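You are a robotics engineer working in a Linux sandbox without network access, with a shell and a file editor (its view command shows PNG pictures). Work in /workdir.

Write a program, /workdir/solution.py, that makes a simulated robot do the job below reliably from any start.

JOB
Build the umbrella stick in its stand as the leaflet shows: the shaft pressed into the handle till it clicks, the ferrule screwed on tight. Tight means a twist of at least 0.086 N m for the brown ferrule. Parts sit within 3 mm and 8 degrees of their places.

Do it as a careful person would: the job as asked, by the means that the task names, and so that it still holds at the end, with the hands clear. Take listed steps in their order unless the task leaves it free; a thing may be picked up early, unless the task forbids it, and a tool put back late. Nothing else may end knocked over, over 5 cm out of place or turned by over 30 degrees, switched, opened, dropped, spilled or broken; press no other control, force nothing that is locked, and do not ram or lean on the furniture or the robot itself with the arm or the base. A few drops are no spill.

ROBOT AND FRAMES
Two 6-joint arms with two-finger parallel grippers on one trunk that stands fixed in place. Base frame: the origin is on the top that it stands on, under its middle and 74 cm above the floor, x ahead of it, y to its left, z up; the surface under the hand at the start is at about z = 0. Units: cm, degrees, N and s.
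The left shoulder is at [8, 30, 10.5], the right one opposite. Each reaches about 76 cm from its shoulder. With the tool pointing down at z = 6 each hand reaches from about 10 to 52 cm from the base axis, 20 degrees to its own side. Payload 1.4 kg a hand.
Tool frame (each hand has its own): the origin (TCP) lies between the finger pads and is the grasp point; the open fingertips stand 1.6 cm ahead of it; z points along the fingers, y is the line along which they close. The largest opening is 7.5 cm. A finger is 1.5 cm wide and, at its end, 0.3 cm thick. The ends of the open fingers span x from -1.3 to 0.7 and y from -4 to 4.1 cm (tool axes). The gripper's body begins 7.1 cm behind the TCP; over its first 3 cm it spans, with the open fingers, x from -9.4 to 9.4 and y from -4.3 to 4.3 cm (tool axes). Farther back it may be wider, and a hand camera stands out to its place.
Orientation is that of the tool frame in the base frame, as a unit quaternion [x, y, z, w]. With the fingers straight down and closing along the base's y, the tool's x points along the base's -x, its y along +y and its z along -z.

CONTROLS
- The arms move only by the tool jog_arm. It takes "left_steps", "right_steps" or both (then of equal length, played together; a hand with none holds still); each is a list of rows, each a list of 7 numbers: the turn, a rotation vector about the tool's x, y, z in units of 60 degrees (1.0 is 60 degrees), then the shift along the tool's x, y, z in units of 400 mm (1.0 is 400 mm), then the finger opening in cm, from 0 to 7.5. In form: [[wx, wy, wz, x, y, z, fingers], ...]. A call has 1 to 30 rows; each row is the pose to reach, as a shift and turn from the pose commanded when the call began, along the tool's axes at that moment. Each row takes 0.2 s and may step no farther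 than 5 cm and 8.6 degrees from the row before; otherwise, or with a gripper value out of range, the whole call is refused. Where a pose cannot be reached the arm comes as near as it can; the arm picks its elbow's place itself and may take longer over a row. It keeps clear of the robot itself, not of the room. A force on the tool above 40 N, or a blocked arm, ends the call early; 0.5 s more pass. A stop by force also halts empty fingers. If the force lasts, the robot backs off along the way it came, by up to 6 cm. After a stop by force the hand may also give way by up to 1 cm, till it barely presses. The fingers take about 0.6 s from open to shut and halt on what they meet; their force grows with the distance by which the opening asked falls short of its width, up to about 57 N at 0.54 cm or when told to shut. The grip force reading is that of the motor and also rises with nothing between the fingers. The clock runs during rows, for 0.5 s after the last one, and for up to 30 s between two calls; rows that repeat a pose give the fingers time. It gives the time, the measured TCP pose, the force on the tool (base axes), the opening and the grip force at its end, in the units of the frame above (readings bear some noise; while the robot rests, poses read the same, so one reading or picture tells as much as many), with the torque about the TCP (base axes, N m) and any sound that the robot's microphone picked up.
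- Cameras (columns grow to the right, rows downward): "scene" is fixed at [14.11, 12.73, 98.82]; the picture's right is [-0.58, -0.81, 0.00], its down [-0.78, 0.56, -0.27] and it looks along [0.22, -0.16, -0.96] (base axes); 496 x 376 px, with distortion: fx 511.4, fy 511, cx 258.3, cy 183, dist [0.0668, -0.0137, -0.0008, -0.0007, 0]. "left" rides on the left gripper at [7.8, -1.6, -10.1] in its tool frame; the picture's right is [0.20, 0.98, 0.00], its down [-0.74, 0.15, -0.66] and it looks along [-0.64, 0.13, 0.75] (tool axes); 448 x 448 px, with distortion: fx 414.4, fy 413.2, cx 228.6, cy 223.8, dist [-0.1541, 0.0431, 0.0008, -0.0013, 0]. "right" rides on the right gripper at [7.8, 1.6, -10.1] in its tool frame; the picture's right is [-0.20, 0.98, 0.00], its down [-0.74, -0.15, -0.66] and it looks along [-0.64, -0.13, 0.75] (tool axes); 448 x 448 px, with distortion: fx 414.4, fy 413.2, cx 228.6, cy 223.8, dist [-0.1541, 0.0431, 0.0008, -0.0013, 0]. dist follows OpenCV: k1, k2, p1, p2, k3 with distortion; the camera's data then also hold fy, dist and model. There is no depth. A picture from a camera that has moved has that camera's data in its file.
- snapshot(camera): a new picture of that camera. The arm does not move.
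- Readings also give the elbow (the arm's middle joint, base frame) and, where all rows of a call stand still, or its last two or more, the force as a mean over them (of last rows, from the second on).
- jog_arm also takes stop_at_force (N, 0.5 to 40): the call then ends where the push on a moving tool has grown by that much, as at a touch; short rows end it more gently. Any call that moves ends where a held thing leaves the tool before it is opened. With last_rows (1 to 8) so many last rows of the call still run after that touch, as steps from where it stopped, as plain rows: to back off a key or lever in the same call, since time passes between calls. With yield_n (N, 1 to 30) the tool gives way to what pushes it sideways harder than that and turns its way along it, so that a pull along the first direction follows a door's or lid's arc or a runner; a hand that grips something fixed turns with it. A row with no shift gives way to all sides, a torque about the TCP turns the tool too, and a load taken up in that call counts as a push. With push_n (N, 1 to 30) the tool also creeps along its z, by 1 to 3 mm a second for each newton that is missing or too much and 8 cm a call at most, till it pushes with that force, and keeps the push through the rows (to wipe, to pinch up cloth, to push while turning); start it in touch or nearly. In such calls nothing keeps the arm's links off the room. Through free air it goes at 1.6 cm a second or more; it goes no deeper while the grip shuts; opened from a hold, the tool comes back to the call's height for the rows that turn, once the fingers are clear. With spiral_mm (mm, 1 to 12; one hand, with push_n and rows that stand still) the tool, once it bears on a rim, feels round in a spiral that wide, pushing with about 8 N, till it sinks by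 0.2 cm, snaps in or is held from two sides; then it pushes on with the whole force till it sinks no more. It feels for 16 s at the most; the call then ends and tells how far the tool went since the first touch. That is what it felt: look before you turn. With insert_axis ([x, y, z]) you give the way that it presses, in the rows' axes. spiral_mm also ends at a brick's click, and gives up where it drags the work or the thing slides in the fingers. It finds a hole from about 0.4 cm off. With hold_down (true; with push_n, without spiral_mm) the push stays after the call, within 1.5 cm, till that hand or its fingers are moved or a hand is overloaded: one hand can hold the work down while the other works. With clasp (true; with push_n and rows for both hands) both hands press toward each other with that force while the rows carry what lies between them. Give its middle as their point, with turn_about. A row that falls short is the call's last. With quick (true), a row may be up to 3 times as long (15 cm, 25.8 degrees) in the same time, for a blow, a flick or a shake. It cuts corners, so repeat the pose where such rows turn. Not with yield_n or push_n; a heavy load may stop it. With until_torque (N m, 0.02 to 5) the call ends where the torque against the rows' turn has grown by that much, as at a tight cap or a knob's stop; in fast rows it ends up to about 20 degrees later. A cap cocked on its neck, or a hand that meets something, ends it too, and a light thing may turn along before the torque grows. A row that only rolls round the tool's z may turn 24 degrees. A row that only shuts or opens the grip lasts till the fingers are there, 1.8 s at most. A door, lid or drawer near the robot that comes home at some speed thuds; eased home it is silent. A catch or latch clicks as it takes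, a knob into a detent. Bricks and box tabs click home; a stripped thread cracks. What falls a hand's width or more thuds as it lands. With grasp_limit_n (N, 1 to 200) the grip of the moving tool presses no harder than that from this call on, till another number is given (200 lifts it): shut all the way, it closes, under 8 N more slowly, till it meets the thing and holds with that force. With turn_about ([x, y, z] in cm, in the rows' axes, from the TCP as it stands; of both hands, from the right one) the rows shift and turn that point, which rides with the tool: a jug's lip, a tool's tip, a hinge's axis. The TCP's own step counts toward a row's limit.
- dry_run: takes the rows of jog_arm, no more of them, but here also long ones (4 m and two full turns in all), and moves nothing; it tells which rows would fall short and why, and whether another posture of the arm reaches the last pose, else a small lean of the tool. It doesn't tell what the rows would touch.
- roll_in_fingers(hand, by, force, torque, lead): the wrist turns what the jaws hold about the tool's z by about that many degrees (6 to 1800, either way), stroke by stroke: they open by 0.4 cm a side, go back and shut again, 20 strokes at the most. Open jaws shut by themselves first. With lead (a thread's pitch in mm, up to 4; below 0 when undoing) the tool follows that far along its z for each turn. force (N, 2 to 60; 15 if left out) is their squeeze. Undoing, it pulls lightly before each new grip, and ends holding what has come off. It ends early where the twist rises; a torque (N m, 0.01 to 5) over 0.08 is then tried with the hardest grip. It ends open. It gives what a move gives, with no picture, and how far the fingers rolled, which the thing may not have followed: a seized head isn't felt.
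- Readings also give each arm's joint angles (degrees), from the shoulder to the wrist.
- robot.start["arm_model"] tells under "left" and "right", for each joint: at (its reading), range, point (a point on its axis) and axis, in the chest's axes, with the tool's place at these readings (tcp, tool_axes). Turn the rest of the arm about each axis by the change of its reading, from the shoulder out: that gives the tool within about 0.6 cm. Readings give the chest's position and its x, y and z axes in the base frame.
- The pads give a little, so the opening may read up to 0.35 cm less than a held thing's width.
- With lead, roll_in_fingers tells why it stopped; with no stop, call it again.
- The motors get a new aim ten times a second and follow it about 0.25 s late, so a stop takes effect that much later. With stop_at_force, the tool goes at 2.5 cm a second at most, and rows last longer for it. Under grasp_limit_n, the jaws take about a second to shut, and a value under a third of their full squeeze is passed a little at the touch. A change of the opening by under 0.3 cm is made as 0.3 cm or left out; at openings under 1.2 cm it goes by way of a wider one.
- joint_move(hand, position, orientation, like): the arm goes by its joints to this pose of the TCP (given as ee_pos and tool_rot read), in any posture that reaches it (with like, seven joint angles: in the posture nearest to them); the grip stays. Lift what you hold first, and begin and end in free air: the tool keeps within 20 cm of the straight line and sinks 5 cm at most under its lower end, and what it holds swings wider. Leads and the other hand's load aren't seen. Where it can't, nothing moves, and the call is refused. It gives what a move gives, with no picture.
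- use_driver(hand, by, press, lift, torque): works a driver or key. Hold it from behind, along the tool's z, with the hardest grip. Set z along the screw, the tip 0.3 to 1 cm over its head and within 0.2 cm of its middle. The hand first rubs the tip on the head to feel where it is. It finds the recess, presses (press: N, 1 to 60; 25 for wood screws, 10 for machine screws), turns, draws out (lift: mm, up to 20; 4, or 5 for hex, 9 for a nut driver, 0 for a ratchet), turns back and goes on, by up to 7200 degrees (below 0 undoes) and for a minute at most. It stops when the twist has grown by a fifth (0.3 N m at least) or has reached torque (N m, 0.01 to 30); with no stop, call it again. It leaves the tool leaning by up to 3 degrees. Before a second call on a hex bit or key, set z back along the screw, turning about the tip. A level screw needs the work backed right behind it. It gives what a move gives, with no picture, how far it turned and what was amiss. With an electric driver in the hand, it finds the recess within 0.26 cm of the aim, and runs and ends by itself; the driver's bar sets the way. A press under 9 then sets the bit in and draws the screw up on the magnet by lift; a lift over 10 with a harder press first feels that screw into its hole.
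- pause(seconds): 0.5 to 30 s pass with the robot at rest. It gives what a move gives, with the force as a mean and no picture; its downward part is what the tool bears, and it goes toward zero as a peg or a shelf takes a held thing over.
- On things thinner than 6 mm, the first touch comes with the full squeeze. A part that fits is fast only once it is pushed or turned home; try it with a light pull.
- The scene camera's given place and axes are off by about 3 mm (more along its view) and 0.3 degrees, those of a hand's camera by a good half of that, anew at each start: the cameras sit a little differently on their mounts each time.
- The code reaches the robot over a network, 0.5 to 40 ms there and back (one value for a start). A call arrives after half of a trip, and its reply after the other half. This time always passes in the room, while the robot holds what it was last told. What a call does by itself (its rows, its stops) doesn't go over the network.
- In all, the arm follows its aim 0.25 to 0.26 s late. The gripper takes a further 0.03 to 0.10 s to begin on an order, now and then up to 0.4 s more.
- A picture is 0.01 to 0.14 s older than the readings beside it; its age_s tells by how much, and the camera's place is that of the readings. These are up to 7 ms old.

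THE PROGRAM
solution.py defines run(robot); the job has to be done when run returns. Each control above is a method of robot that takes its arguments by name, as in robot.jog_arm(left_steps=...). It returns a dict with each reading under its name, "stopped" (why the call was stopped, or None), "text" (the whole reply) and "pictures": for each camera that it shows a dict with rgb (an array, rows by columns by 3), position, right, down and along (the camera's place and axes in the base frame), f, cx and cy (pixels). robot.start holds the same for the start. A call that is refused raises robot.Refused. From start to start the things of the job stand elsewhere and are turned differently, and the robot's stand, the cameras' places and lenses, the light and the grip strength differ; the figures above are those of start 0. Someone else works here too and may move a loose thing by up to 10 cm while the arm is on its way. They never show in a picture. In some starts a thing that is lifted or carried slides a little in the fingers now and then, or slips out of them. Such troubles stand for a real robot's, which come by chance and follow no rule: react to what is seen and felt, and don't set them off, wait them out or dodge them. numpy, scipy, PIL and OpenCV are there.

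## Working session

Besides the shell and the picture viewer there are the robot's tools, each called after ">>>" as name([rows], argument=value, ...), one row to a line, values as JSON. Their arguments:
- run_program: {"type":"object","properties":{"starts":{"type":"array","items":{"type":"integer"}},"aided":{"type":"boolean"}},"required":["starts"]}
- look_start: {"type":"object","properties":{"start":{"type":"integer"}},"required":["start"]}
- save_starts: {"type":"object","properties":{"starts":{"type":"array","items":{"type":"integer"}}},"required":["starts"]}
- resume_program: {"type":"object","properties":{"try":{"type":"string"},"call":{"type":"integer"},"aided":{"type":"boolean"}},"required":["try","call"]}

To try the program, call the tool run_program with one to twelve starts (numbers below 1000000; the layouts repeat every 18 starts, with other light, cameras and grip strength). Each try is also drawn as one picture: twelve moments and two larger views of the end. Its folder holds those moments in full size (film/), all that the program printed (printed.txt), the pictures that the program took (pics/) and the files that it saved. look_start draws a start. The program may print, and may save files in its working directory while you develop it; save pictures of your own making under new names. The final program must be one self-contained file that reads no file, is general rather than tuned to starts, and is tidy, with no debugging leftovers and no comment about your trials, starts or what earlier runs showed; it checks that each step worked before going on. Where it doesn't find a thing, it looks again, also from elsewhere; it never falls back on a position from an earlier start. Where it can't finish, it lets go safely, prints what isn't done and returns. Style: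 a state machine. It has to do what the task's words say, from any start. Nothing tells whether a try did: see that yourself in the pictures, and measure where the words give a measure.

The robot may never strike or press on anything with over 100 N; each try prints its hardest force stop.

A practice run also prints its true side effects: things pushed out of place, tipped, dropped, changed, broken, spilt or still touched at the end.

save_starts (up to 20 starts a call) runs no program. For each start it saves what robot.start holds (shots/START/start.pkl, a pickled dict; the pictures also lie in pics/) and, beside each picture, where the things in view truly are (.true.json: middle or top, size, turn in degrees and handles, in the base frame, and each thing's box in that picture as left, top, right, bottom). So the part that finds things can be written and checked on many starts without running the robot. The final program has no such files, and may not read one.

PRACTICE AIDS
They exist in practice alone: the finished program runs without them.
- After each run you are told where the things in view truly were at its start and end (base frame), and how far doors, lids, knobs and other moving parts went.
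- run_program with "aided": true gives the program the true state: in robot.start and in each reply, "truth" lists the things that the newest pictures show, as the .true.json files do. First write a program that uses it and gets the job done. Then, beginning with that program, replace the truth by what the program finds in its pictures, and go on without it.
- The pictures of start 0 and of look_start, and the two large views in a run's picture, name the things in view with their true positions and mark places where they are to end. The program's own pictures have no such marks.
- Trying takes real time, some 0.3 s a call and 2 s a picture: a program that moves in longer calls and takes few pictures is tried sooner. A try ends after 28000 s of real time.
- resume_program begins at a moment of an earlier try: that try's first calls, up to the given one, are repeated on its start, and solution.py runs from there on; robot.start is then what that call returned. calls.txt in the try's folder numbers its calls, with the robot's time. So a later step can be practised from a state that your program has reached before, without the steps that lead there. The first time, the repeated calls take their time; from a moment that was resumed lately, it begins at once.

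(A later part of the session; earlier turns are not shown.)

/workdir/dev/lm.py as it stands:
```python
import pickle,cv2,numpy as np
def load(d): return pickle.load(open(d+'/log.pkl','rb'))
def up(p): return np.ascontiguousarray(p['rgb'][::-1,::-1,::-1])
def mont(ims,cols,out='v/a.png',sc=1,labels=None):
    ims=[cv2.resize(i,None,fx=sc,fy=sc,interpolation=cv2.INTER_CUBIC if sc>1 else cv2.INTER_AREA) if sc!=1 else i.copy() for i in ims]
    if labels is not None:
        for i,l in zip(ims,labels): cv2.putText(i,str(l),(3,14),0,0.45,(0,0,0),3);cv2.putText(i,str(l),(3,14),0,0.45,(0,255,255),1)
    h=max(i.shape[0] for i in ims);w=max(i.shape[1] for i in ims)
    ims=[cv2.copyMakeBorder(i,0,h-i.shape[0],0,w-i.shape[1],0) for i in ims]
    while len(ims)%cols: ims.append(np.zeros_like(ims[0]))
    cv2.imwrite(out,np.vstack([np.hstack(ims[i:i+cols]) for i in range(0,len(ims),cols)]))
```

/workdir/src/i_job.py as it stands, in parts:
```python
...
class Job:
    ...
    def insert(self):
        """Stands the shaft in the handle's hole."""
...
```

View /workdir/runs/041_start479/film.png

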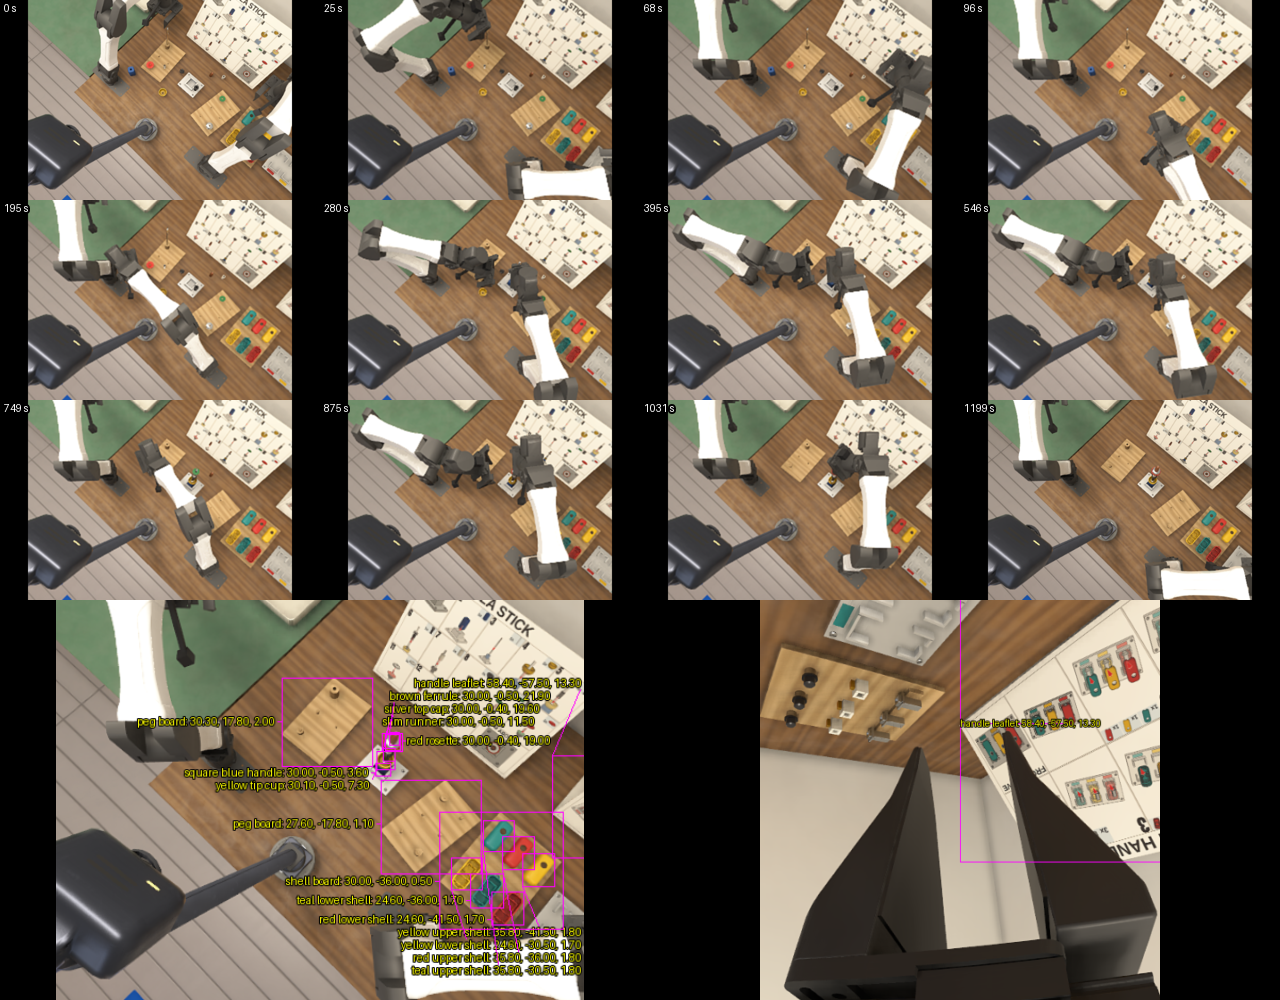

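View /workdir/v/a.png

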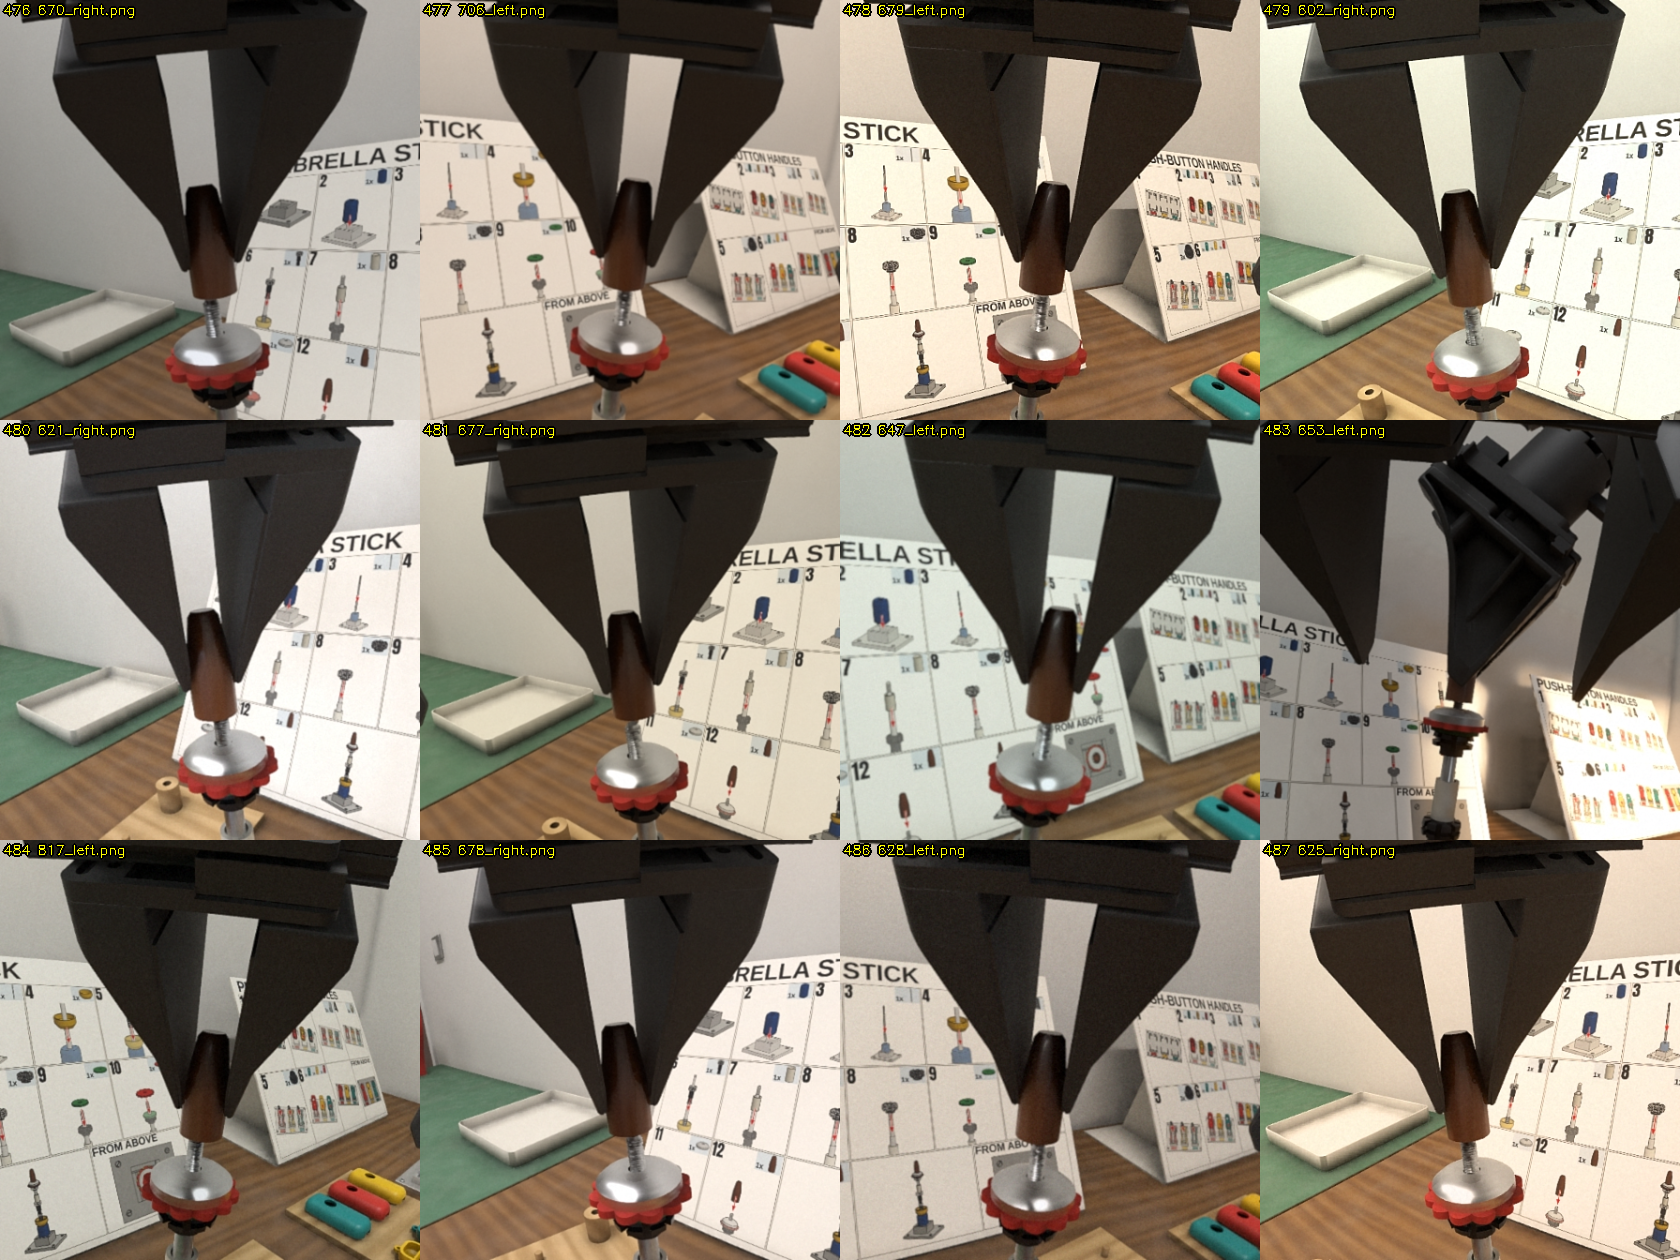

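```bash
cd /workdir && cat > dev/sidepics.py <<'E'
"""sidepics.py RUNPREFIX : for each try, the watching hand's last picture before the screwing, and one of the lower stick"""
import sys,glob,cv2,json,numpy as np
sys.path.insert(0,'/workdir/dev')
from lm import mont
ims=[];L=[]
for d in sorted(glob.glob(f'/workdir/runs/{sys.argv[1]}*')):
    if len(sys.argv)>2 and d.split('start')[-1] not in sys.argv[2:]: continue
    fs=sorted([f for f in glob.glob(d+'/pics/*.png') if 'scene' not in f],key=lambda f:int(f.split('/')[-1].split('_')[0]))
    for f in (fs[-3],fs[int(len(fs)*0.62)//1],fs[int(len(fs)*0.62)+1]):
        ims.append(cv2.resize(cv2.imread(f)[::-1,::-1],(280,280)));L.append(d.split('start')[-1]+' '+f.split('/')[-1])
mont(ims,6,labels=L)
E
OMP_NUM_THREADS=1 python dev/sidepics.py 041 476 479 480 481 483 485 487 484
```

```text
(no output)
```

View /workdir/v/a.png

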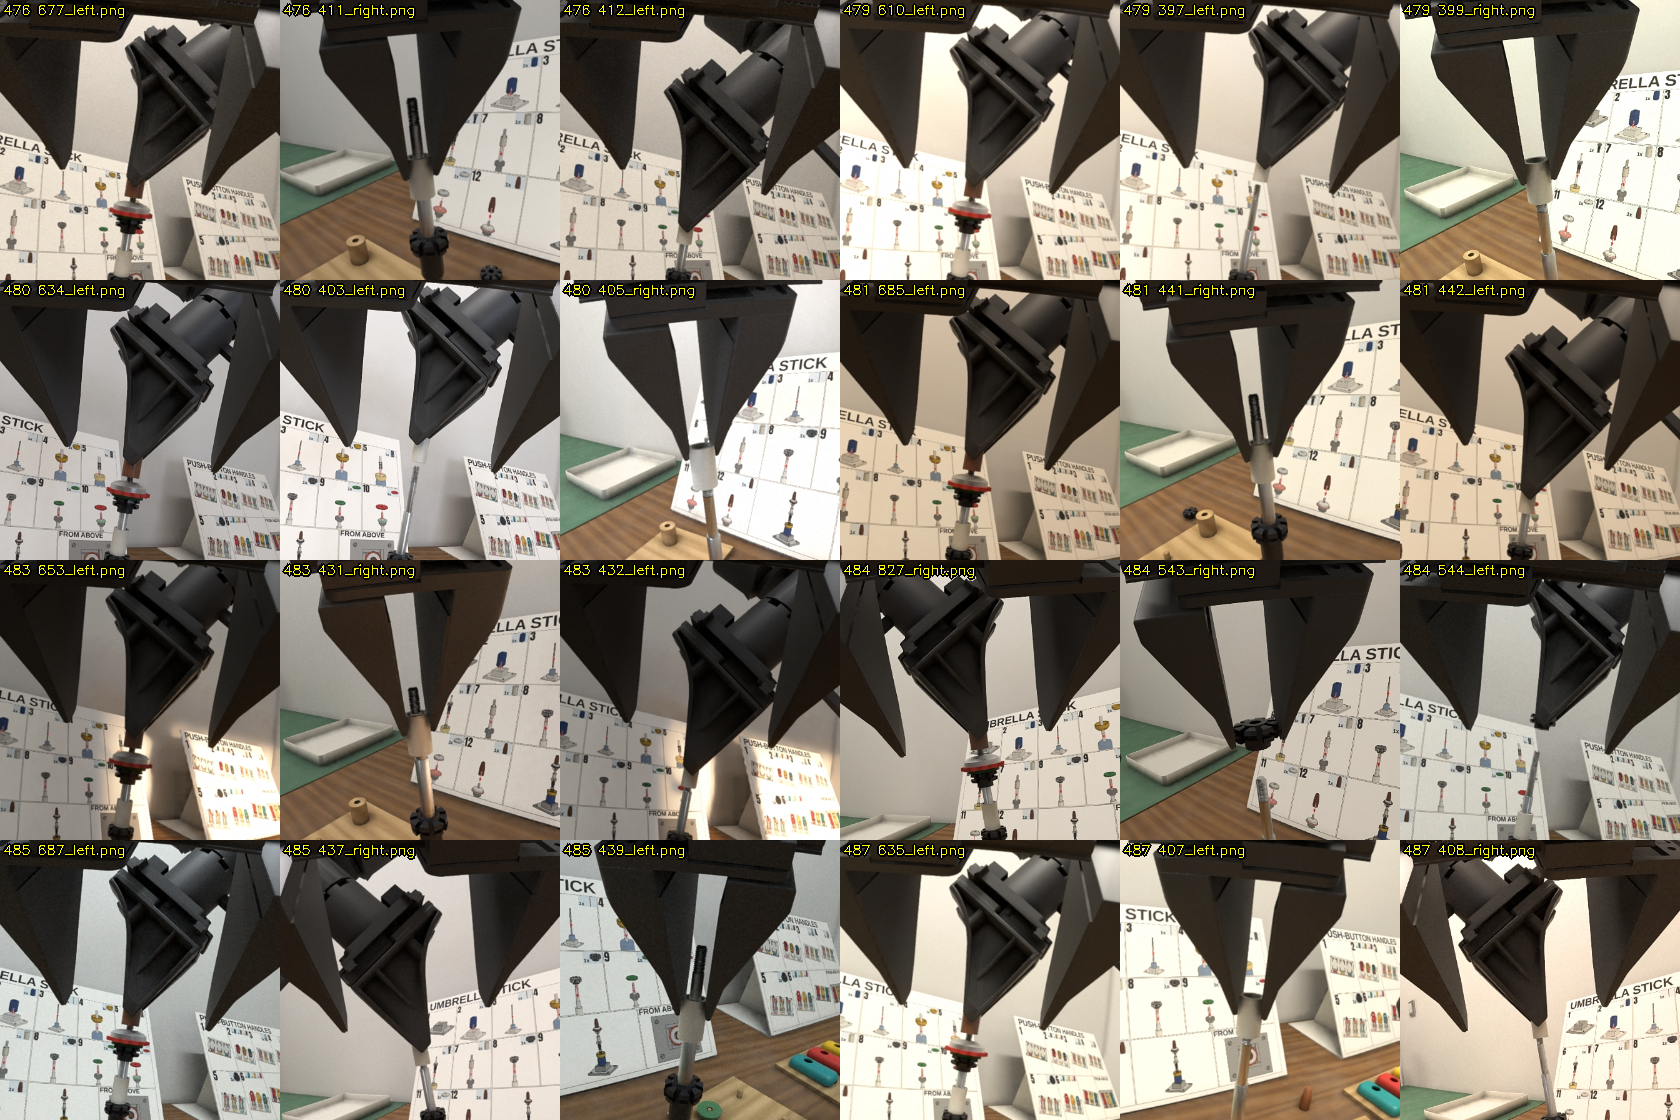

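```bash
cd /workdir && md5sum solution.py && sed -n 1,40p solution.py | cut -c1-130; grep -n "#" solution.py | grep -v "# -" | cut -c1-140 | head -70; grep -n -i -E "start [0-9]|trial|earlier|debug|TODO" solution.py | grep -v "todo" | head
```

```text
5bfab2612a00bfa2eb6f0217f7f98f0c  solution.py
"""Builds the umbrella stick in its stand.

Lengths are in cm and angles in degrees. A pose is a 4 x 4 matrix; a part's own frame lies in the
middle of its foot, with z up its axis.
"""
import collections
import copy
import enum
import functools
import itertools
import re

import cv2
import numpy as np
from scipy.spatial.transform import Rotation

rad, deg = np.radians, np.degrees
norm = np.linalg.norm
UP = np.array([0.0, 0.0, 1.0])


class Trouble(Exception):
    """A step did not work; the state machine decides what to try next."""


# ---------------------------------------------------------------------------------- geometry

def unit(v):
    v = np.asarray(v, float)
    return v / np.maximum(norm(v, axis=-1, keepdims=True), 1e-12)


def spin(axis, angle):
    """Rotation matrices about the x (0), y (1) or z (2) axis."""
    angle = rad(np.asarray(angle, float))
    i, j = (axis + 1) % 3, (axis + 2) % 3
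    m = np.zeros(angle.shape + (3, 3))
    m[..., axis, axis] = 1
    m[..., i, i] = m[..., j, j] = np.cos(angle)
    m[..., j, i] = np.sin(angle)
105:FLEX = np.array([0.0, 0.045, 0.09, 0.3, 1.1, 0.0])      # degrees per N m of the arm's own weight
106:PLAY = np.array([0.16, 0.05, 0.04, 0.055, 0.08, 0.1])   # between motor and link, either way
337:          (1.66, -0.54, 0.62, 0.3))        # sections along the tool's z: z, from x, to x, thickness
381:FRICTION = np.array([0.35, 1.0, 0.85, 1.0, 0.65, 0.7])        # degrees that a moving joint trails its aim
382:STIFFNESS = np.array([1.4, 1.4, 1.4, 0.16, 0.16, 0.16])       # N m per degree between aim and joint
383:BREAKAWAY = np.array([0.55, 1.45, 1.2, 1.3, 0.9, 1.05])       # smallest pulse that moves a resting joint
394:LINK_RADII = (4.5, 4.5, 4.5, 6, 4.5, 4.5, 4.5, 4.5)             # along the upper arm and the forearm
395:TRUNK = [(0, 5.6, 5.5), (0, 3.4, 15), (-3, 3.4, 100)]           # x, radius, top
396:SPACING = 2.0                                                   # kept between the arms
489:        self.leeway = 0.0       # how far a hand may enter the wide berth that the arms' base plates are given
1012:# A shade is (log red/green, log green/blue, log brightness); a colour is a list of ranges of shades.
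1022:CONTRASTS = {"stand": (-3.5, -3.5, 0.5), "board": (-7.0, 7.0, 2.3)}      # from the table's shade to a plate's
1368:LIKENESS = collections.defaultdict(lambda: 0.35, handle=0.25, ferrule=0.22)      # least score of a part that is found
1370:# Where the tool waits out of the scene camera's sight: x, y toward its own side, z, azimuth inward, lean.
1372:# Where it goes for the pictures that calibrate it: x, y toward its own side, z, azimuth inward, lean, bank, roll.
1376:# Likewise for pictures of the table from high up.
1380:MAST = np.linspace((0, 0, 7), (-19, 0, 55), 20), np.full(20, 2.6)       # balls that cover the trunk's mast
1403:        self.misses = collections.defaultdict(list)         # where a hand came for a part and did not see it
1404:        self.in_vain = collections.Counter()                # searches for a part since it was last found
1752:TIP = np.array([0.15, 0.0, 1.6])        # the middle of the fingers' end edge, in the tool frame
1753:SOCKET_RIM, HANDLE_TOP, SHAFT_STEP, SHAFT_TIP = 3.25, 6.4, 17.3, 21.33      # heights in the stand
1755:# In the leaflet's order: the fingertips' height on the part, its width there, the squeeze (N), the height of its seat.
1762:LIFT = collections.defaultdict(lambda: 5.0, shaft=9.0)       # how far a part is lifted before it is carried off
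1763:HOVER = collections.defaultdict(lambda: 2.2, shaft=4.5)      # how high it arrives over what it goes into or onto
1766:CAPSIZING = ("cup", "runner", "notch", "cap")                # these may come to rest the wrong way up
1953:SEEN = collections.defaultdict(lambda: 0.43, ferrule=0.35)       # score from which a part counts as seen on the stand
1954:TIGHT = 0.086               # N m that the ferrule needs
1955:SURPLUS = 0.07              # N m by which the measured twists of the last strokes have to pass that in all
1956:HANDLE_PLAY = 8             # degrees by which screwing turns the handle in its socket
1957:PATIENCE = 11               # troubles that are put up with for one part
1477:    def overview(self, *earlier):
1481:        self.views, self.scenes, self.tried = [], [self.scene(), *earlier], []
1719:        """Looks for a part from above, in earlier hand pictures, then patch by patch, till it is plainly found."""
```

>>> run_program(starts=[488,489,490,491,492,493,506,507,508,509,510,511])

```text
start 488: the program ran to its end; ended at 1317 s after 840 calls; force stops 0; side effects: none; picture: runs/042_start488/film.png
truly, at the start (base frame, cm): square blue handle middle [43.3, 13.5, 2.8], turned -150.0 degrees; yellow tip cup middle [46.5, 2.2, 0.9], turned 35.0 degrees; buffer spring middle [45.9, 8.2, 1.3], turned 180.0 degrees; slim runner middle [22.1, -11.7, 2.2], turned 56.0 degrees; white stop sleeve middle [50.0, -20.1, 1.1], turned 60.0 degrees; top notch middle [20.3, 15.9, 1.6], turned 35.0 degrees; green felt washer middle [41.5, -7.5, 2.1], turned -90.0 degrees; red rosette middle [20.9, 22.2, 2.1], turned -96.0 degrees; silver top cap middle [28.5, -13.5, 2.3], turned -90.0 degrees; short shaft middle [33.9, 20.9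, 9.7], turned -96.0 degrees; brown ferrule middle [21.9, 4.5, 1.9], turned -13.0 degrees; red upper shell middle [40.8, -31.0, 1.8], turned -90.0 degrees; teal upper shell middle [40.8, -25.5, 1.8], turned -90.0 degrees; yellow upper shell middle [40.8, -36.5, 1.8], turned -90.0 degrees; shell board middle [35.0, -31.0, 0.5], turned -90.0 degrees; teal lower shell middle [29.6, -31.0, 1.7], turned -90.0 degrees
truly, at the end (base frame, cm): square blue handle middle [35.0, 4.5, 3.6], turned -88.0 degrees; yellow tip cup middle [35.1, 4.5, 7.3], turned 43.0 degrees; buffer spring middle [35.0, 4.5, 8.0], turned 175.0 degrees; slim runner middle [35.0, 4.6, 11.5], turned 86.0 degrees; white stop sleeve middle [35.0, 4.5, 14.8], turned 95.0 degrees; red rosette middle [35.1, 4.5, 19.0], turned -139.0 degrees; silver top cap middle [35.1, 4.5, 19.6], turned -83.0 degrees; brown ferrule middle [35.0, 4.5, 21.9], turned -60.0 degrees; red lower shell middle [29.6, -36.5, 1.7], turned -90.0 degrees; teal lower shell middle [29.6, -31.0, 1.7], turned -90.0 degrees; yellow lower shell middle [29.6, -25.5, 1.7], turned -90.0 degrees; shell board middle [35.0, -31.0, 0.5], turned -90.0 degrees; yellow upper shell middle [40.8, -36.5, 1.8], turned -90.0 degrees; red upper shell middle [40.8, -31.0, 1.8], turned -90.0 degrees; teal upper shell middle [40.8, -25.5, 1.8], turned -90.0 degrees; peg board middle [27.1, 18.6, 2.0], turned -96.0 degrees
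Handle: it catches at the very start.
Ferrule: twist 0.13 N m.
The umbrella stick is built.

start 489: the program ran to its end; ended at 1359 s after 754 calls; force stops 0; side effects: none; picture: runs/042_start489/film.png
truly, at the start (base frame, cm): square blue handle middle [44.7, 22.8, 2.8], turned -80.0 degrees; yellow tip cup middle [22.8, -11.6, 1.8], turned 158.0 degrees; buffer spring middle [29.5, 23.6, 1.3], turned 160.0 degrees; slim runner middle [16.5, 4.9, 2.2], turned -10.0 degrees; white stop sleeve middle [45.0, 0.2, 1.1], turned 134.0 degrees; top notch middle [31.3, 29.2, 0.7], turned -32.0 degrees; green felt washer middle [31.7, -11.6, 2.1], turned -81.0 degrees; red rosette middle [23.3, 15.5, 2.1], turned -91.0 degrees; silver top cap middle [19.8, -19.6, 2.3], turned -81.0 degrees; short shaft middle [36.3, 15.3, 9.7], turned -91.0 degrees; brown ferrule middle [42.9, 8.7, 1.9], turned 47.0 degrees; teal upper shell middle [35.8, -30.5, 1.8], turned -90.0 degrees; red upper shell middle [35.8, -36.0, 1.8], turned -90.0 degrees; yellow upper shell middle [35.8, -41.5, 1.8], turned -90.0 degrees; shell board middle [30.0, -36.0, 0.5], turned -90.0 degrees; yellow lower shell middle [24.6, -30.5, 1.7], turned -90.0 degrees
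truly, at the end (base frame, cm): square blue handle middle [30.0, -0.5, 3.6], turned -179.0 degrees; yellow tip cup middle [30.0, -0.5, 7.3], turned 178.0 degrees; buffer spring middle [30.0, -0.6, 8.0], turned 133.0 degrees; slim runner middle [30.1, -0.5, 11.5], turned -29.0 degrees; white stop sleeve middle [30.1, -0.6, 14.8], turned 146.0 degrees; top notch middle [30.0, -0.6, 18.0], turned -89.0 degrees; green felt washer middle [30.0, -0.6, 18.8], turned -84.0 degrees; red rosette middle [30.0, -0.6, 19.0], turned -124.0 degrees; silver top cap middle [30.1, -0.5, 19.6], turned -80.0 degrees; short shaft middle [30.0, -0.5, 12.6], turned -84.0 degrees; brown ferrule middle [30.0, -0.5, 21.9], turned -15.0 degrees; red lower shell middle [24.6, -41.5, 1.7], turned -90.0 degrees; teal lower shell middle [24.6, -36.0, 1.7], turned -90.0 degrees; yellow upper shell middle [35.8, -41.5, 1.8], turned -90.0 degrees; shell board middle [30.0, -36.0, 0.5], turned -90.0 degrees; yellow lower shell middle [24.6, -30.5, 1.7], turned -90.0 degrees
Ferrule: twist 0.14 N m.
The umbrella stick is built.

start 490: the program ran to its end; ended at 1250 s after 767 calls; force stops 0; side effects: none; picture: runs/042_start490/film.png
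truly, at the start (base frame, cm): square blue handle middle [49.2, -15.2, 2.8], turned -52.0 degrees; yellow tip cup middle [46.3, 6.6, 0.9], turned -35.0 degrees; buffer spring middle [13.3, 16.7, 1.3], turned 123.0 degrees; slim runner middle [35.9, 0.6, 3.0], turned 163.0 degrees; white stop sleeve middle [10.8, -3.2, 1.1], turned 64.0 degrees; top notch middle [20.3, 2.0, 0.7], turned -49.0 degrees; green felt washer middle [41.5, -7.5, 2.1], turned -90.0 degrees; red rosette middle [34.7, 25.3, 2.1], turned -94.0 degrees; silver top cap middle [28.5, -13.5, 2.3], turned -90.0 degrees; short shaft middle [47.6, 24.3, 9.7], turned -94.0 degrees; brown ferrule middle [28.1, 9.2, 1.9], turned -43.0 degrees; red upper shell middle [40.8, -31.0, 1.8], turned -90.0 degrees; teal upper shell middle [40.8, -25.5, 1.8], turned -90.0 degrees; peg board middle [40.9, 21.8, 2.0], turned -94.0 degrees; yellow upper shell middle [40.8, -36.5, 1.8], turned -90.0 degrees; shell board middle [35.0, -31.0, 0.5], turned -90.0 degrees
truly, at the end (base frame, cm): square blue handle middle [35.0, 4.5, 3.6], turned 0.0 degrees; yellow tip cup middle [35.0, 4.6, 7.3], turned -48.0 degrees; slim runner middle [35.0, 4.6, 11.5], turned 112.0 degrees; white stop sleeve middle [35.0, 4.5, 14.8], turned 104.0 degrees; red rosette middle [35.0, 4.5, 19.0], turned -117.0 degrees; silver top cap middle [35.0, 4.5, 19.6], turned -86.0 degrees; brown ferrule middle [35.0, 4.5, 21.9], turned -85.0 degrees; red lower shell middle [29.6, -36.5, 1.7], turned -90.0 degrees; teal lower shell middle [29.6, -31.0, 1.7], turned -90.0 degrees; yellow lower shell middle [29.6, -25.5, 1.7], turned -90.0 degrees; shell board middle [35.0, -31.0, 0.5], turned -90.0 degrees; yellow upper shell middle [40.8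, -36.5, 1.8], turned -90.0 degrees; red upper shell middle [40.8, -31.0, 1.8], turned -90.0 degrees; teal upper shell middle [40.8, -25.5, 1.8], turned -90.0 degrees; peg board middle [40.9, 21.9, 2.0], turned -94.0 degrees; button board middle [35.0, -74.0, 1.0], turned -90.0 degrees
Notch: it is not where it was seen.
Ferrule: twist 0.14 N m.
The umbrella stick is built.

start 491: the program ran to its end; ended at 1406 s after 850 calls; force stops 0; side effects: none; picture: runs/042_start491/film.png
truly, at the start (base frame, cm): square blue handle middle [42.8, 33.5, 2.8], turned -49.0 degrees; yellow tip cup middle [10.0, -4.1, 0.9], turned -59.0 degrees; buffer spring middle [24.2, 32.9, 1.3], turned 67.0 degrees; slim runner middle [27.2, 0.6, 2.2], turned 7.0 degrees; white stop sleeve middle [20.1, -2.8, 1.1], turned 55.0 degrees; top notch middle [22.9, 6.3, 0.7], turned 108.0 degrees; green felt washer middle [41.5, -7.5, 2.1], turned -90.0 degrees; red rosette middle [24.0, 22.2, 2.1], turned -95.0 degrees; silver top cap middle [28.5, -13.5, 2.3], turned -90.0 degrees; short shaft middle [37.0, 21.2, 9.7], turned -95.0 degrees; brown ferrule middle [43.4, -19.6, 1.9], turned -27.0 degrees; red upper shell middle [40.8, -31.0, 1.8], turned -90.0 degrees; teal upper shell middle [40.8, -25.5, 1.8], turned -90.0 degrees; yellow upper shell middle [40.8, -36.5, 1.8], turned -90.0 degrees; shell board middle [35.0, -31.0, 0.5], turned -90.0 degrees; teal lower shell middle [29.6, -31.0, 1.7], turned -90.0 degrees
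truly, at the end (base frame, cm): square blue handle middle [35.0, 4.5, 3.6], turned -89.0 degrees; yellow tip cup middle [35.0, 4.5, 7.3], turned -124.0 degrees; slim runner middle [35.0, 4.5, 11.5], turned -1.0 degrees; white stop sleeve middle [35.0, 4.4, 14.8], turned 84.0 degrees; top notch middle [35.0, 4.4, 18.0], turned 89.0 degrees; green felt washer middle [35.1, 4.4, 18.8], turned -80.0 degrees; red rosette middle [35.0, 4.4, 19.0], turned -128.0 degrees; silver top cap middle [35.0, 4.4, 19.6], turned -91.0 degrees; short shaft middle [35.0, 4.5, 12.6], turned -105.0 degrees; brown ferrule middle [35.0, 4.5, 21.9], turned -45.0 degrees; red lower shell middle [29.6, -36.5, 1.7], turned -90.0 degrees; teal lower shell middle [29.6, -31.0, 1.7], turned -90.0 degrees; yellow upper shell middle [40.8, -36.5, 1.8], turned -90.0 degrees; shell board middle [35.0, -31.0, 0.5], turned -90.0 degrees; yellow lower shell middle [29.6, -25.5, 1.7], turned -90.0 degrees; red upper shell middle [40.8, -31.0, 1.8], turned -90.0 degrees
Washer: a straight move is out of reach.
Washer: it sits in the fingers so that it cannot be brought to the stand.
Ferrule: twist 0.17 N m.
The umbrella stick is built.

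start 492: the program ran to its end; ended at 1238 s after 741 calls; force stops 0; side effects: none; picture: runs/042_start492/film.png
truly, at the start (base frame, cm): square blue handle middle [41.8, -1.0, 2.8], turned 168.0 degrees; yellow tip cup middle [48.0, 3.3, 0.9], turned -74.0 degrees; slim runner middle [49.1, -16.7, 2.2], turned -132.0 degrees; white stop sleeve middle [27.5, -8.9, 1.1], turned 2.0 degrees; top notch middle [23.5, -4.6, 0.7], turned -107.0 degrees; green felt washer middle [37.8, -14.7, 2.1], turned -86.0 degrees; red rosette middle [31.4, 19.4, 2.1], turned -94.0 degrees; silver top cap middle [25.2, -21.5, 2.3], turned -86.0 degrees; short shaft middle [44.3, 18.5, 9.7], turned -94.0 degrees; brown ferrule middle [49.4, -2.3, 1.9], turned -173.0 degrees; teal upper shell middle [40.8, -30.5, 1.8], turned -90.0 degrees; red upper shell middle [40.8, -36.0, 1.8], turned -90.0 degrees; shell board middle [35.0, -36.0, 0.5], turned -90.0 degrees; yellow lower shell middle [29.6, -30.5, 1.7], turned -90.0 degrees; yellow upper shell middle [40.8, -41.5, 1.8], turned -90.0 degrees; teal lower shell middle [29.6, -36.0, 1.7], turned -90.0 degrees
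truly, at the end (base frame, cm): square blue handle middle [35.0, -0.5, 3.6], turned 90.0 degrees; yellow tip cup middle [34.9, -0.5, 7.3], turned -88.0 degrees; slim runner middle [35.0, -0.5, 11.5], turned -109.0 degrees; white stop sleeve middle [35.0, -0.5, 14.8], turned 16.0 degrees; top notch middle [35.0, -0.5, 18.0], turned -96.0 degrees; green felt washer middle [35.0, -0.5, 18.8], turned -86.0 degrees; red rosette middle [35.0, -0.5, 19.0], turned -126.0 degrees; silver top cap middle [35.0, -0.5, 19.6], turned -77.0 degrees; short shaft middle [35.0, -0.5, 12.6], turned -93.0 degrees; brown ferrule middle [35.0, -0.5, 21.9], turned 146.0 degrees; red lower shell middle [29.6, -41.5, 1.7], turned -90.0 degrees; teal lower shell middle [29.6, -36.0, 1.7], turned -90.0 degrees; yellow lower shell middle [29.6, -30.5, 1.7], turned -90.0 degrees; shell board middle [35.0, -36.0, 0.5], turned -90.0 degrees; yellow upper shell middle [40.8, -41.5, 1.8], turned -90.0 degrees; red upper shell middle [40.8, -36.0, 1.8], turned -90.0 degrees
Ferrule: twist 0.14 N m.
The umbrella stick is built.

start 493: the program ran to its end; ended at 3319 s after 1480 calls; force stops 0; side effects: none; picture: runs/042_start493/film.png
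truly, at the start (base frame, cm): square blue handle middle [34.9, 15.6, 2.4], turned 165.0 degrees; yellow tip cup middle [22.7, -8.1, 1.8], turned -160.0 degrees; buffer spring middle [20.9, 8.4, 1.3], turned 108.0 degrees; slim runner middle [49.2, -19.3, 2.2], turned -174.0 degrees; white stop sleeve middle [45.0, 3.2, 1.1], turned 115.0 degrees; top notch middle [29.9, 7.5, 0.8], turned 171.0 degrees; green felt washer middle [32.5, -7.0, 2.1], turned -78.0 degrees; red rosette middle [28.4, 26.7, 2.1], turned -106.0 degrees; silver top cap middle [21.0, -15.6, 2.3], turned -78.0 degrees; short shaft middle [40.9, 23.2, 9.7], turned -106.0 degrees; brown ferrule middle [40.9, -6.5, 1.9], turned 28.0 degrees; red upper shell middle [40.8, -31.0, 1.8], turned -90.0 degrees; teal upper shell middle [40.8, -25.5, 1.8], turned -90.0 degrees; yellow upper shell middle [40.8, -36.5, 1.8], turned -90.0 degrees; shell board middle [35.0, -31.0, 0.5], turned -90.0 degrees; teal lower shell middle [29.6, -31.0, 1.7], turned -90.0 degrees
truly, at the end (base frame, cm): square blue handle middle [35.0, 4.5, 3.6], turned 91.0 degrees; yellow tip cup middle [35.1, 4.5, 7.3], turned -137.0 degrees; buffer spring middle [35.1, 4.6, 8.0], turned 107.0 degrees; slim runner middle [35.1, 4.5, 11.5], turned -116.0 degrees; white stop sleeve middle [35.1, 4.6, 14.8], turned 127.0 degrees; red rosette middle [35.0, 4.5, 19.0], turned -131.0 degrees; silver top cap middle [35.0, 4.5, 19.6], turned -59.0 degrees; brown ferrule middle [35.0, 4.5, 21.9], turned 15.0 degrees; teal lower shell middle [29.6, -31.0, 1.7], turned -90.0 degrees; yellow upper shell middle [40.8, -36.5, 1.8], turned -90.0 degrees; shell board middle [35.0, -31.0, 0.5], turned -90.0 degrees; yellow lower shell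 middle [29.6, -25.5, 1.7], turned -90.0 degrees; red upper shell middle [40.8, -31.0, 1.8], turned -90.0 degrees; teal upper shell middle [40.8, -25.5, 1.8], turned -90.0 degrees; peg board middle [33.9, 22.0, 2.0], turned -106.0 degrees; peg board middle [26.8, -11.3, 1.1], turned -78.0 degrees
Runner: it did not stay where it was put.
Runner: no hand can get at it.
Runner: it is not to be seen.
Runner: no hand can get at it.
Runner: it is not to be seen.
Notch: the fingers did not close on it.
Ferrule: twist 0.13 N m.
The umbrella stick is built.

start 506: the program ran to its end; ended at 1250 s after 758 calls; force stops 0; side effects: none; picture: runs/042_start506/film.png
truly, at the start (base frame, cm): square blue handle middle [43.3, 13.5, 2.8], turned -150.0 degrees; yellow tip cup middle [46.5, 2.2, 0.9], turned 35.0 degrees; buffer spring middle [45.9, 8.2, 1.3], turned 180.0 degrees; slim runner middle [22.1, -11.7, 2.2], turned 56.0 degrees; white stop sleeve middle [50.0, -20.1, 1.1], turned 60.0 degrees; top notch middle [20.3, 15.9, 1.6], turned 35.0 degrees; green felt washer middle [41.5, -7.5, 2.1], turned -90.0 degrees; red rosette middle [20.9, 22.2, 2.1], turned -96.0 degrees; silver top cap middle [28.5, -13.5, 2.3], turned -90.0 degrees; short shaft middle [33.9, 20.9, 9.7], turned -96.0 degrees; brown ferrule middle [21.9, 4.5, 1.9], turned -13.0 degrees; red upper shell middle [40.8, -31.0, 1.8], turned -90.0 degrees; teal upper shell middle [40.8, -25.5, 1.8], turned -90.0 degrees; yellow upper shell middle [40.8, -36.5, 1.8], turned -90.0 degrees; shell board middle [35.0, -31.0, 0.5], turned -90.0 degrees; teal lower shell middle [29.6, -31.0, 1.7], turned -90.0 degrees
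truly, at the end (base frame, cm): square blue handle middle [35.0, 4.5, 3.6], turned -90.0 degrees; yellow tip cup middle [34.9, 4.6, 7.3], turned 45.0 degrees; buffer spring middle [34.9, 4.5, 8.0], turned 165.0 degrees; slim runner middle [34.9, 4.6, 11.5], turned 90.0 degrees; white stop sleeve middle [34.9, 4.6, 14.8], turned 90.0 degrees; red rosette middle [35.0, 4.5, 19.0], turned -138.0 degrees; silver top cap middle [35.0, 4.5, 19.6], turned -86.0 degrees; brown ferrule middle [35.0, 4.5, 21.9], turned -68.0 degrees; red lower shell middle [29.6, -36.5, 1.7], turned -90.0 degrees; teal lower shell middle [29.6, -31.0, 1.7], turned -90.0 degrees; yellow lower shell middle [29.6, -25.5, 1.7], turned -90.0 degrees; shell board middle [35.0, -31.0, 0.5], turned -90.0 degrees; yellow upper shell middle [40.8, -36.5, 1.8], turned -90.0 degrees; red upper shell middle [40.8, -31.0, 1.8], turned -90.0 degrees; teal upper shell middle [40.8, -25.5, 1.8], turned -90.0 degrees; peg board middle [27.0, 18.6, 2.0], turned -96.0 degrees
Ferrule: twist 0.14 N m.
The umbrella stick is built.

start 507: the program ran to its end; ended at 1250 s after 741 calls; force stops 0; side effects: none; picture: runs/042_start507/film.png
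truly, at the start (base frame, cm): square blue handle middle [44.7, 22.8, 2.8], turned -80.0 degrees; yellow tip cup middle [22.8, -11.6, 1.8], turned 158.0 degrees; buffer spring middle [29.5, 23.6, 1.3], turned 160.0 degrees; slim runner middle [16.5, 4.9, 2.2], turned -10.0 degrees; white stop sleeve middle [45.0, 0.2, 1.1], turned 134.0 degrees; top notch middle [31.3, 29.2, 0.7], turned -32.0 degrees; green felt washer middle [31.7, -11.6, 2.1], turned -81.0 degrees; red rosette middle [23.3, 15.5, 2.1], turned -91.0 degrees; silver top cap middle [19.8, -19.6, 2.3], turned -81.0 degrees; short shaft middle [36.3, 15.3, 9.7], turned -91.0 degrees; brown ferrule middle [42.9, 8.7, 1.9], turned 47.0 degrees; teal upper shell middle [35.8, -30.5, 1.8], turned -90.0 degrees; red upper shell middle [35.8, -36.0, 1.8], turned -90.0 degrees; yellow upper shell middle [35.8, -41.5, 1.8], turned -90.0 degrees; shell board middle [30.0, -36.0, 0.5], turned -90.0 degrees; yellow lower shell middle [24.6, -30.5, 1.7], turned -90.0 degrees
truly, at the end (base frame, cm): square blue handle middle [30.0, -0.5, 3.6], turned -179.0 degrees; yellow tip cup middle [30.0, -0.5, 7.3], turned 173.0 degrees; buffer spring middle [30.0, -0.5, 8.0], turned 127.0 degrees; slim runner middle [30.1, -0.5, 11.5], turned -32.0 degrees; white stop sleeve middle [30.1, -0.5, 14.8], turned 145.0 degrees; top notch middle [30.0, -0.5, 18.0], turned -90.0 degrees; green felt washer middle [30.0, -0.5, 18.8], turned -86.0 degrees; red rosette middle [30.1, -0.6, 19.0], turned -119.0 degrees; silver top cap middle [30.1, -0.6, 19.6], turned -76.0 degrees; short shaft middle [30.0, -0.5, 12.6], turned -84.0 degrees; brown ferrule middle [30.0, -0.5, 21.9], turned -11.0 degrees; red lower shell middle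 [24.6, -41.5, 1.7], turned -90.0 degrees; teal lower shell middle [24.6, -36.0, 1.7], turned -90.0 degrees; yellow upper shell middle [35.8, -41.5, 1.8], turned -90.0 degrees; shell board middle [30.0, -36.0, 0.5], turned -90.0 degrees; yellow lower shell middle [24.6, -30.5, 1.7], turned -90.0 degrees
Ferrule: twist 0.14 N m.
The umbrella stick is built.

start 508: the program ran to its end; ended at 1279 s after 801 calls; force stops 0; side effects: none; picture: runs/042_start508/film.png
truly, at the start (base frame, cm): square blue handle middle [49.2, -15.2, 2.8], turned -52.0 degrees; yellow tip cup middle [46.3, 6.6, 0.9], turned -35.0 degrees; buffer spring middle [13.3, 16.7, 1.3], turned 123.0 degrees; slim runner middle [35.9, 0.6, 3.0], turned 163.0 degrees; white stop sleeve middle [10.8, -3.2, 1.1], turned 64.0 degrees; top notch middle [20.3, 2.0, 0.7], turned -49.0 degrees; green felt washer middle [41.5, -7.5, 2.1], turned -90.0 degrees; red rosette middle [34.7, 25.3, 2.1], turned -94.0 degrees; silver top cap middle [28.5, -13.5, 2.3], turned -90.0 degrees; short shaft middle [47.6, 24.3, 9.7], turned -94.0 degrees; brown ferrule middle [28.1, 9.2, 1.9], turned -43.0 degrees; red upper shell middle [40.8, -31.0, 1.8], turned -90.0 degrees; teal upper shell middle [40.8, -25.5, 1.8], turned -90.0 degrees; peg board middle [40.9, 21.8, 2.0], turned -94.0 degrees; yellow upper shell middle [40.8, -36.5, 1.8], turned -90.0 degrees; shell board middle [35.0, -31.0, 0.5], turned -90.0 degrees
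truly, at the end (base frame, cm): square blue handle middle [35.0, 4.5, 3.6], turned 1.0 degrees; yellow tip cup middle [35.0, 4.5, 7.3], turned -44.0 degrees; slim runner middle [35.1, 4.5, 11.5], turned 121.0 degrees; red rosette middle [35.1, 4.5, 19.0], turned -121.0 degrees; silver top cap middle [35.0, 4.5, 19.6], turned -86.0 degrees; brown ferrule middle [35.0, 4.5, 21.9], turned -90.0 degrees; red lower shell middle [29.6, -36.5, 1.7], turned -90.0 degrees; teal lower shell middle [29.6, -31.0, 1.7], turned -90.0 degrees; yellow lower shell middle [29.6, -25.5, 1.7], turned -90.0 degrees; shell board middle [35.0, -31.0, 0.5], turned -90.0 degrees; yellow upper shell middle [40.8, -36.5, 1.8], turned -90.0 degrees; red upper shell middle [40.8, -31.0, 1.8], turned -90.0 degrees; teal upper shell middle [40.8, -25.5, 1.8], turned -90.0 degrees; peg board middle [40.8, 21.9, 2.0], turned -94.0 degrees; button board middle [35.0, -74.0, 1.0], turned -90.0 degrees; peg board middle [35.0, -10.5, 1.1], turned -90.0 degrees
Ferrule: twist 0.15 N m.
The umbrella stick is built.

start 509: the program ran to its end; ended at 1241 s after 748 calls; force stops 0; side effects: none; picture: runs/042_start509/film.png
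truly, at the start (base frame, cm): square blue handle middle [42.8, 33.5, 2.8], turned -49.0 degrees; yellow tip cup middle [10.0, -4.1, 0.9], turned -59.0 degrees; buffer spring middle [24.2, 32.9, 1.3], turned 67.0 degrees; slim runner middle [27.2, 0.6, 2.2], turned 7.0 degrees; white stop sleeve middle [20.1, -2.8, 1.1], turned 55.0 degrees; top notch middle [22.9, 6.3, 0.7], turned 108.0 degrees; green felt washer middle [41.5, -7.5, 2.1], turned -90.0 degrees; red rosette middle [24.0, 22.2, 2.1], turned -95.0 degrees; silver top cap middle [28.5, -13.5, 2.3], turned -90.0 degrees; short shaft middle [37.0, 21.2, 9.7], turned -95.0 degrees; brown ferrule middle [43.4, -19.6, 1.9], turned -27.0 degrees; red upper shell middle [40.8, -31.0, 1.8], turned -90.0 degrees; teal upper shell middle [40.8, -25.5, 1.8], turned -90.0 degrees; yellow upper shell middle [40.8, -36.5, 1.8], turned -90.0 degrees; shell board middle [35.0, -31.0, 0.5], turned -90.0 degrees; teal lower shell middle [29.6, -31.0, 1.7], turned -90.0 degrees
truly, at the end (base frame, cm): square blue handle middle [35.0, 4.4, 3.6], turned -90.0 degrees; yellow tip cup middle [35.0, 4.5, 7.3], turned -118.0 degrees; slim runner middle [34.9, 4.5, 11.5], turned 3.0 degrees; white stop sleeve middle [35.0, 4.5, 14.8], turned 78.0 degrees; top notch middle [35.0, 4.5, 18.0], turned 81.0 degrees; green felt washer middle [35.0, 4.4, 18.8], turned -104.0 degrees; red rosette middle [35.0, 4.4, 19.0], turned -123.0 degrees; silver top cap middle [35.0, 4.4, 19.6], turned -82.0 degrees; short shaft middle [35.0, 4.5, 12.6], turned -108.0 degrees; brown ferrule middle [35.0, 4.5, 21.9], turned -44.0 degrees; red lower shell middle [29.6, -36.5, 1.7], turned -90.0 degrees; teal lower shell middle [29.6,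 -31.0, 1.7], turned -90.0 degrees; yellow lower shell middle [29.6, -25.5, 1.7], turned -90.0 degrees; shell board middle [35.0, -31.0, 0.5], turned -90.0 degrees; yellow upper shell middle [40.8, -36.5, 1.8], turned -90.0 degrees; red upper shell middle [40.8, -31.0, 1.8], turned -90.0 degrees
Ferrule: twist 0.13 N m.
The umbrella stick is built.

start 510: the program ran to its end; ended at 1284 s after 809 calls; force stops 0; side effects: none; picture: runs/042_start510/film.png
truly, at the start (base frame, cm): square blue handle middle [41.8, -1.0, 2.8], turned 168.0 degrees; yellow tip cup middle [48.0, 3.3, 0.9], turned -74.0 degrees; buffer spring middle [19.3, 16.6, 1.3], turned 97.0 degrees; slim runner middle [49.1, -16.7, 2.2], turned -132.0 degrees; white stop sleeve middle [27.5, -8.9, 1.1], turned 2.0 degrees; top notch middle [23.5, -4.6, 0.7], turned -107.0 degrees; green felt washer middle [37.8, -14.7, 2.1], turned -86.0 degrees; red rosette middle [31.4, 19.4, 2.1], turned -94.0 degrees; silver top cap middle [25.2, -21.5, 2.3], turned -86.0 degrees; short shaft middle [44.3, 18.5, 9.7], turned -94.0 degrees; brown ferrule middle [49.4, -2.3, 1.9], turned -173.0 degrees; teal upper shell middle [40.8, -30.5, 1.8], turned -90.0 degrees; red upper shell middle [40.8, -36.0, 1.8], turned -90.0 degrees; shell board middle [35.0, -36.0, 0.5], turned -90.0 degrees; yellow lower shell middle [29.6, -30.5, 1.7], turned -90.0 degrees; yellow upper shell middle [40.8, -41.5, 1.8], turned -90.0 degrees
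truly, at the end (base frame, cm): square blue handle middle [35.0, -0.5, 3.6], turned 90.0 degrees; yellow tip cup middle [35.0, -0.6, 7.3], turned -85.0 degrees; slim runner middle [35.0, -0.6, 11.5], turned -106.0 degrees; white stop sleeve middle [35.0, -0.6, 14.8], turned 18.0 degrees; top notch middle [35.0, -0.5, 18.0], turned -95.0 degrees; green felt washer middle [35.1, -0.5, 18.8], turned -82.0 degrees; red rosette middle [35.0, -0.6, 19.0], turned -116.0 degrees; silver top cap middle [35.0, -0.5, 19.6], turned -73.0 degrees; short shaft middle [35.0, -0.5, 12.6], turned -90.0 degrees; brown ferrule middle [35.0, -0.5, 21.9], turned 148.0 degrees; red lower shell middle [29.6, -41.5, 1.7], turned -90.0 degrees; teal lower shell middle [29.6, -36.0, 1.7], turned -90.0 degrees; yellow lower shell middle [29.6, -30.5, 1.7], turned -90.0 degrees; shell board middle [35.0, -36.0, 0.5], turned -90.0 degrees; yellow upper shell middle [40.8, -41.5, 1.8], turned -90.0 degrees; red upper shell middle [40.8, -36.0, 1.8], turned -90.0 degrees
Ferrule: twist 0.13 N m.
The umbrella stick is built.

start 511: the program ran to its end; ended at 1324 s after 803 calls; force stops 0; side effects: none; picture: runs/042_start511/film.png
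truly, at the start (base frame, cm): square blue handle middle [34.9, 15.6, 2.4], turned 165.0 degrees; yellow tip cup middle [22.7, -8.1, 1.8], turned -160.0 degrees; buffer spring middle [20.9, 8.4, 1.3], turned 108.0 degrees; slim runner middle [49.2, -19.3, 2.2], turned -174.0 degrees; white stop sleeve middle [45.0, 3.2, 1.1], turned 115.0 degrees; top notch middle [29.9, 7.5, 0.8], turned 171.0 degrees; green felt washer middle [32.5, -7.0, 2.1], turned -78.0 degrees; red rosette middle [28.4, 26.7, 2.1], turned -106.0 degrees; silver top cap middle [21.0, -15.6, 2.3], turned -78.0 degrees; short shaft middle [40.9, 23.2, 9.7], turned -106.0 degrees; brown ferrule middle [40.9, -6.5, 1.9], turned 28.0 degrees; red upper shell middle [40.8, -31.0, 1.8], turned -90.0 degrees; teal upper shell middle [40.8, -25.5, 1.8], turned -90.0 degrees; yellow upper shell middle [40.8, -36.5, 1.8], turned -90.0 degrees; shell board middle [35.0, -31.0, 0.5], turned -90.0 degrees; teal lower shell middle [29.6, -31.0, 1.7], turned -90.0 degrees
truly, at the end (base frame, cm): square blue handle middle [35.0, 4.5, 3.6], turned 90.0 degrees; yellow tip cup middle [35.0, 4.5, 7.3], turned -145.0 degrees; slim runner middle [35.0, 4.5, 11.5], turned -130.0 degrees; white stop sleeve middle [35.0, 4.5, 14.8], turned 130.0 degrees; red rosette middle [35.0, 4.5, 19.0], turned -131.0 degrees; silver top cap middle [35.0, 4.5, 19.6], turned -66.0 degrees; brown ferrule middle [35.0, 4.5, 21.9], turned 16.0 degrees; red lower shell middle [29.6, -36.5, 1.7], turned -90.0 degrees; teal lower shell middle [29.6, -31.0, 1.7], turned -90.0 degrees; yellow upper shell middle [40.8, -36.5, 1.8], turned -90.0 degrees; shell board middle [35.0, -31.0, 0.5], turned -90.0 degrees; yellow lower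 shell middle [29.6, -25.5, 1.7], turned -90.0 degrees; red upper shell middle [40.8, -31.0, 1.8], turned -90.0 degrees; teal upper shell middle [40.8, -25.5, 1.8], turned -90.0 degrees; peg board middle [33.8, 22.0, 2.0], turned -106.0 degrees; peg board middle [26.8, -11.3, 1.1], turned -78.0 degrees
Ferrule: twist 0.13 N m.
The umbrella stick is built.
```

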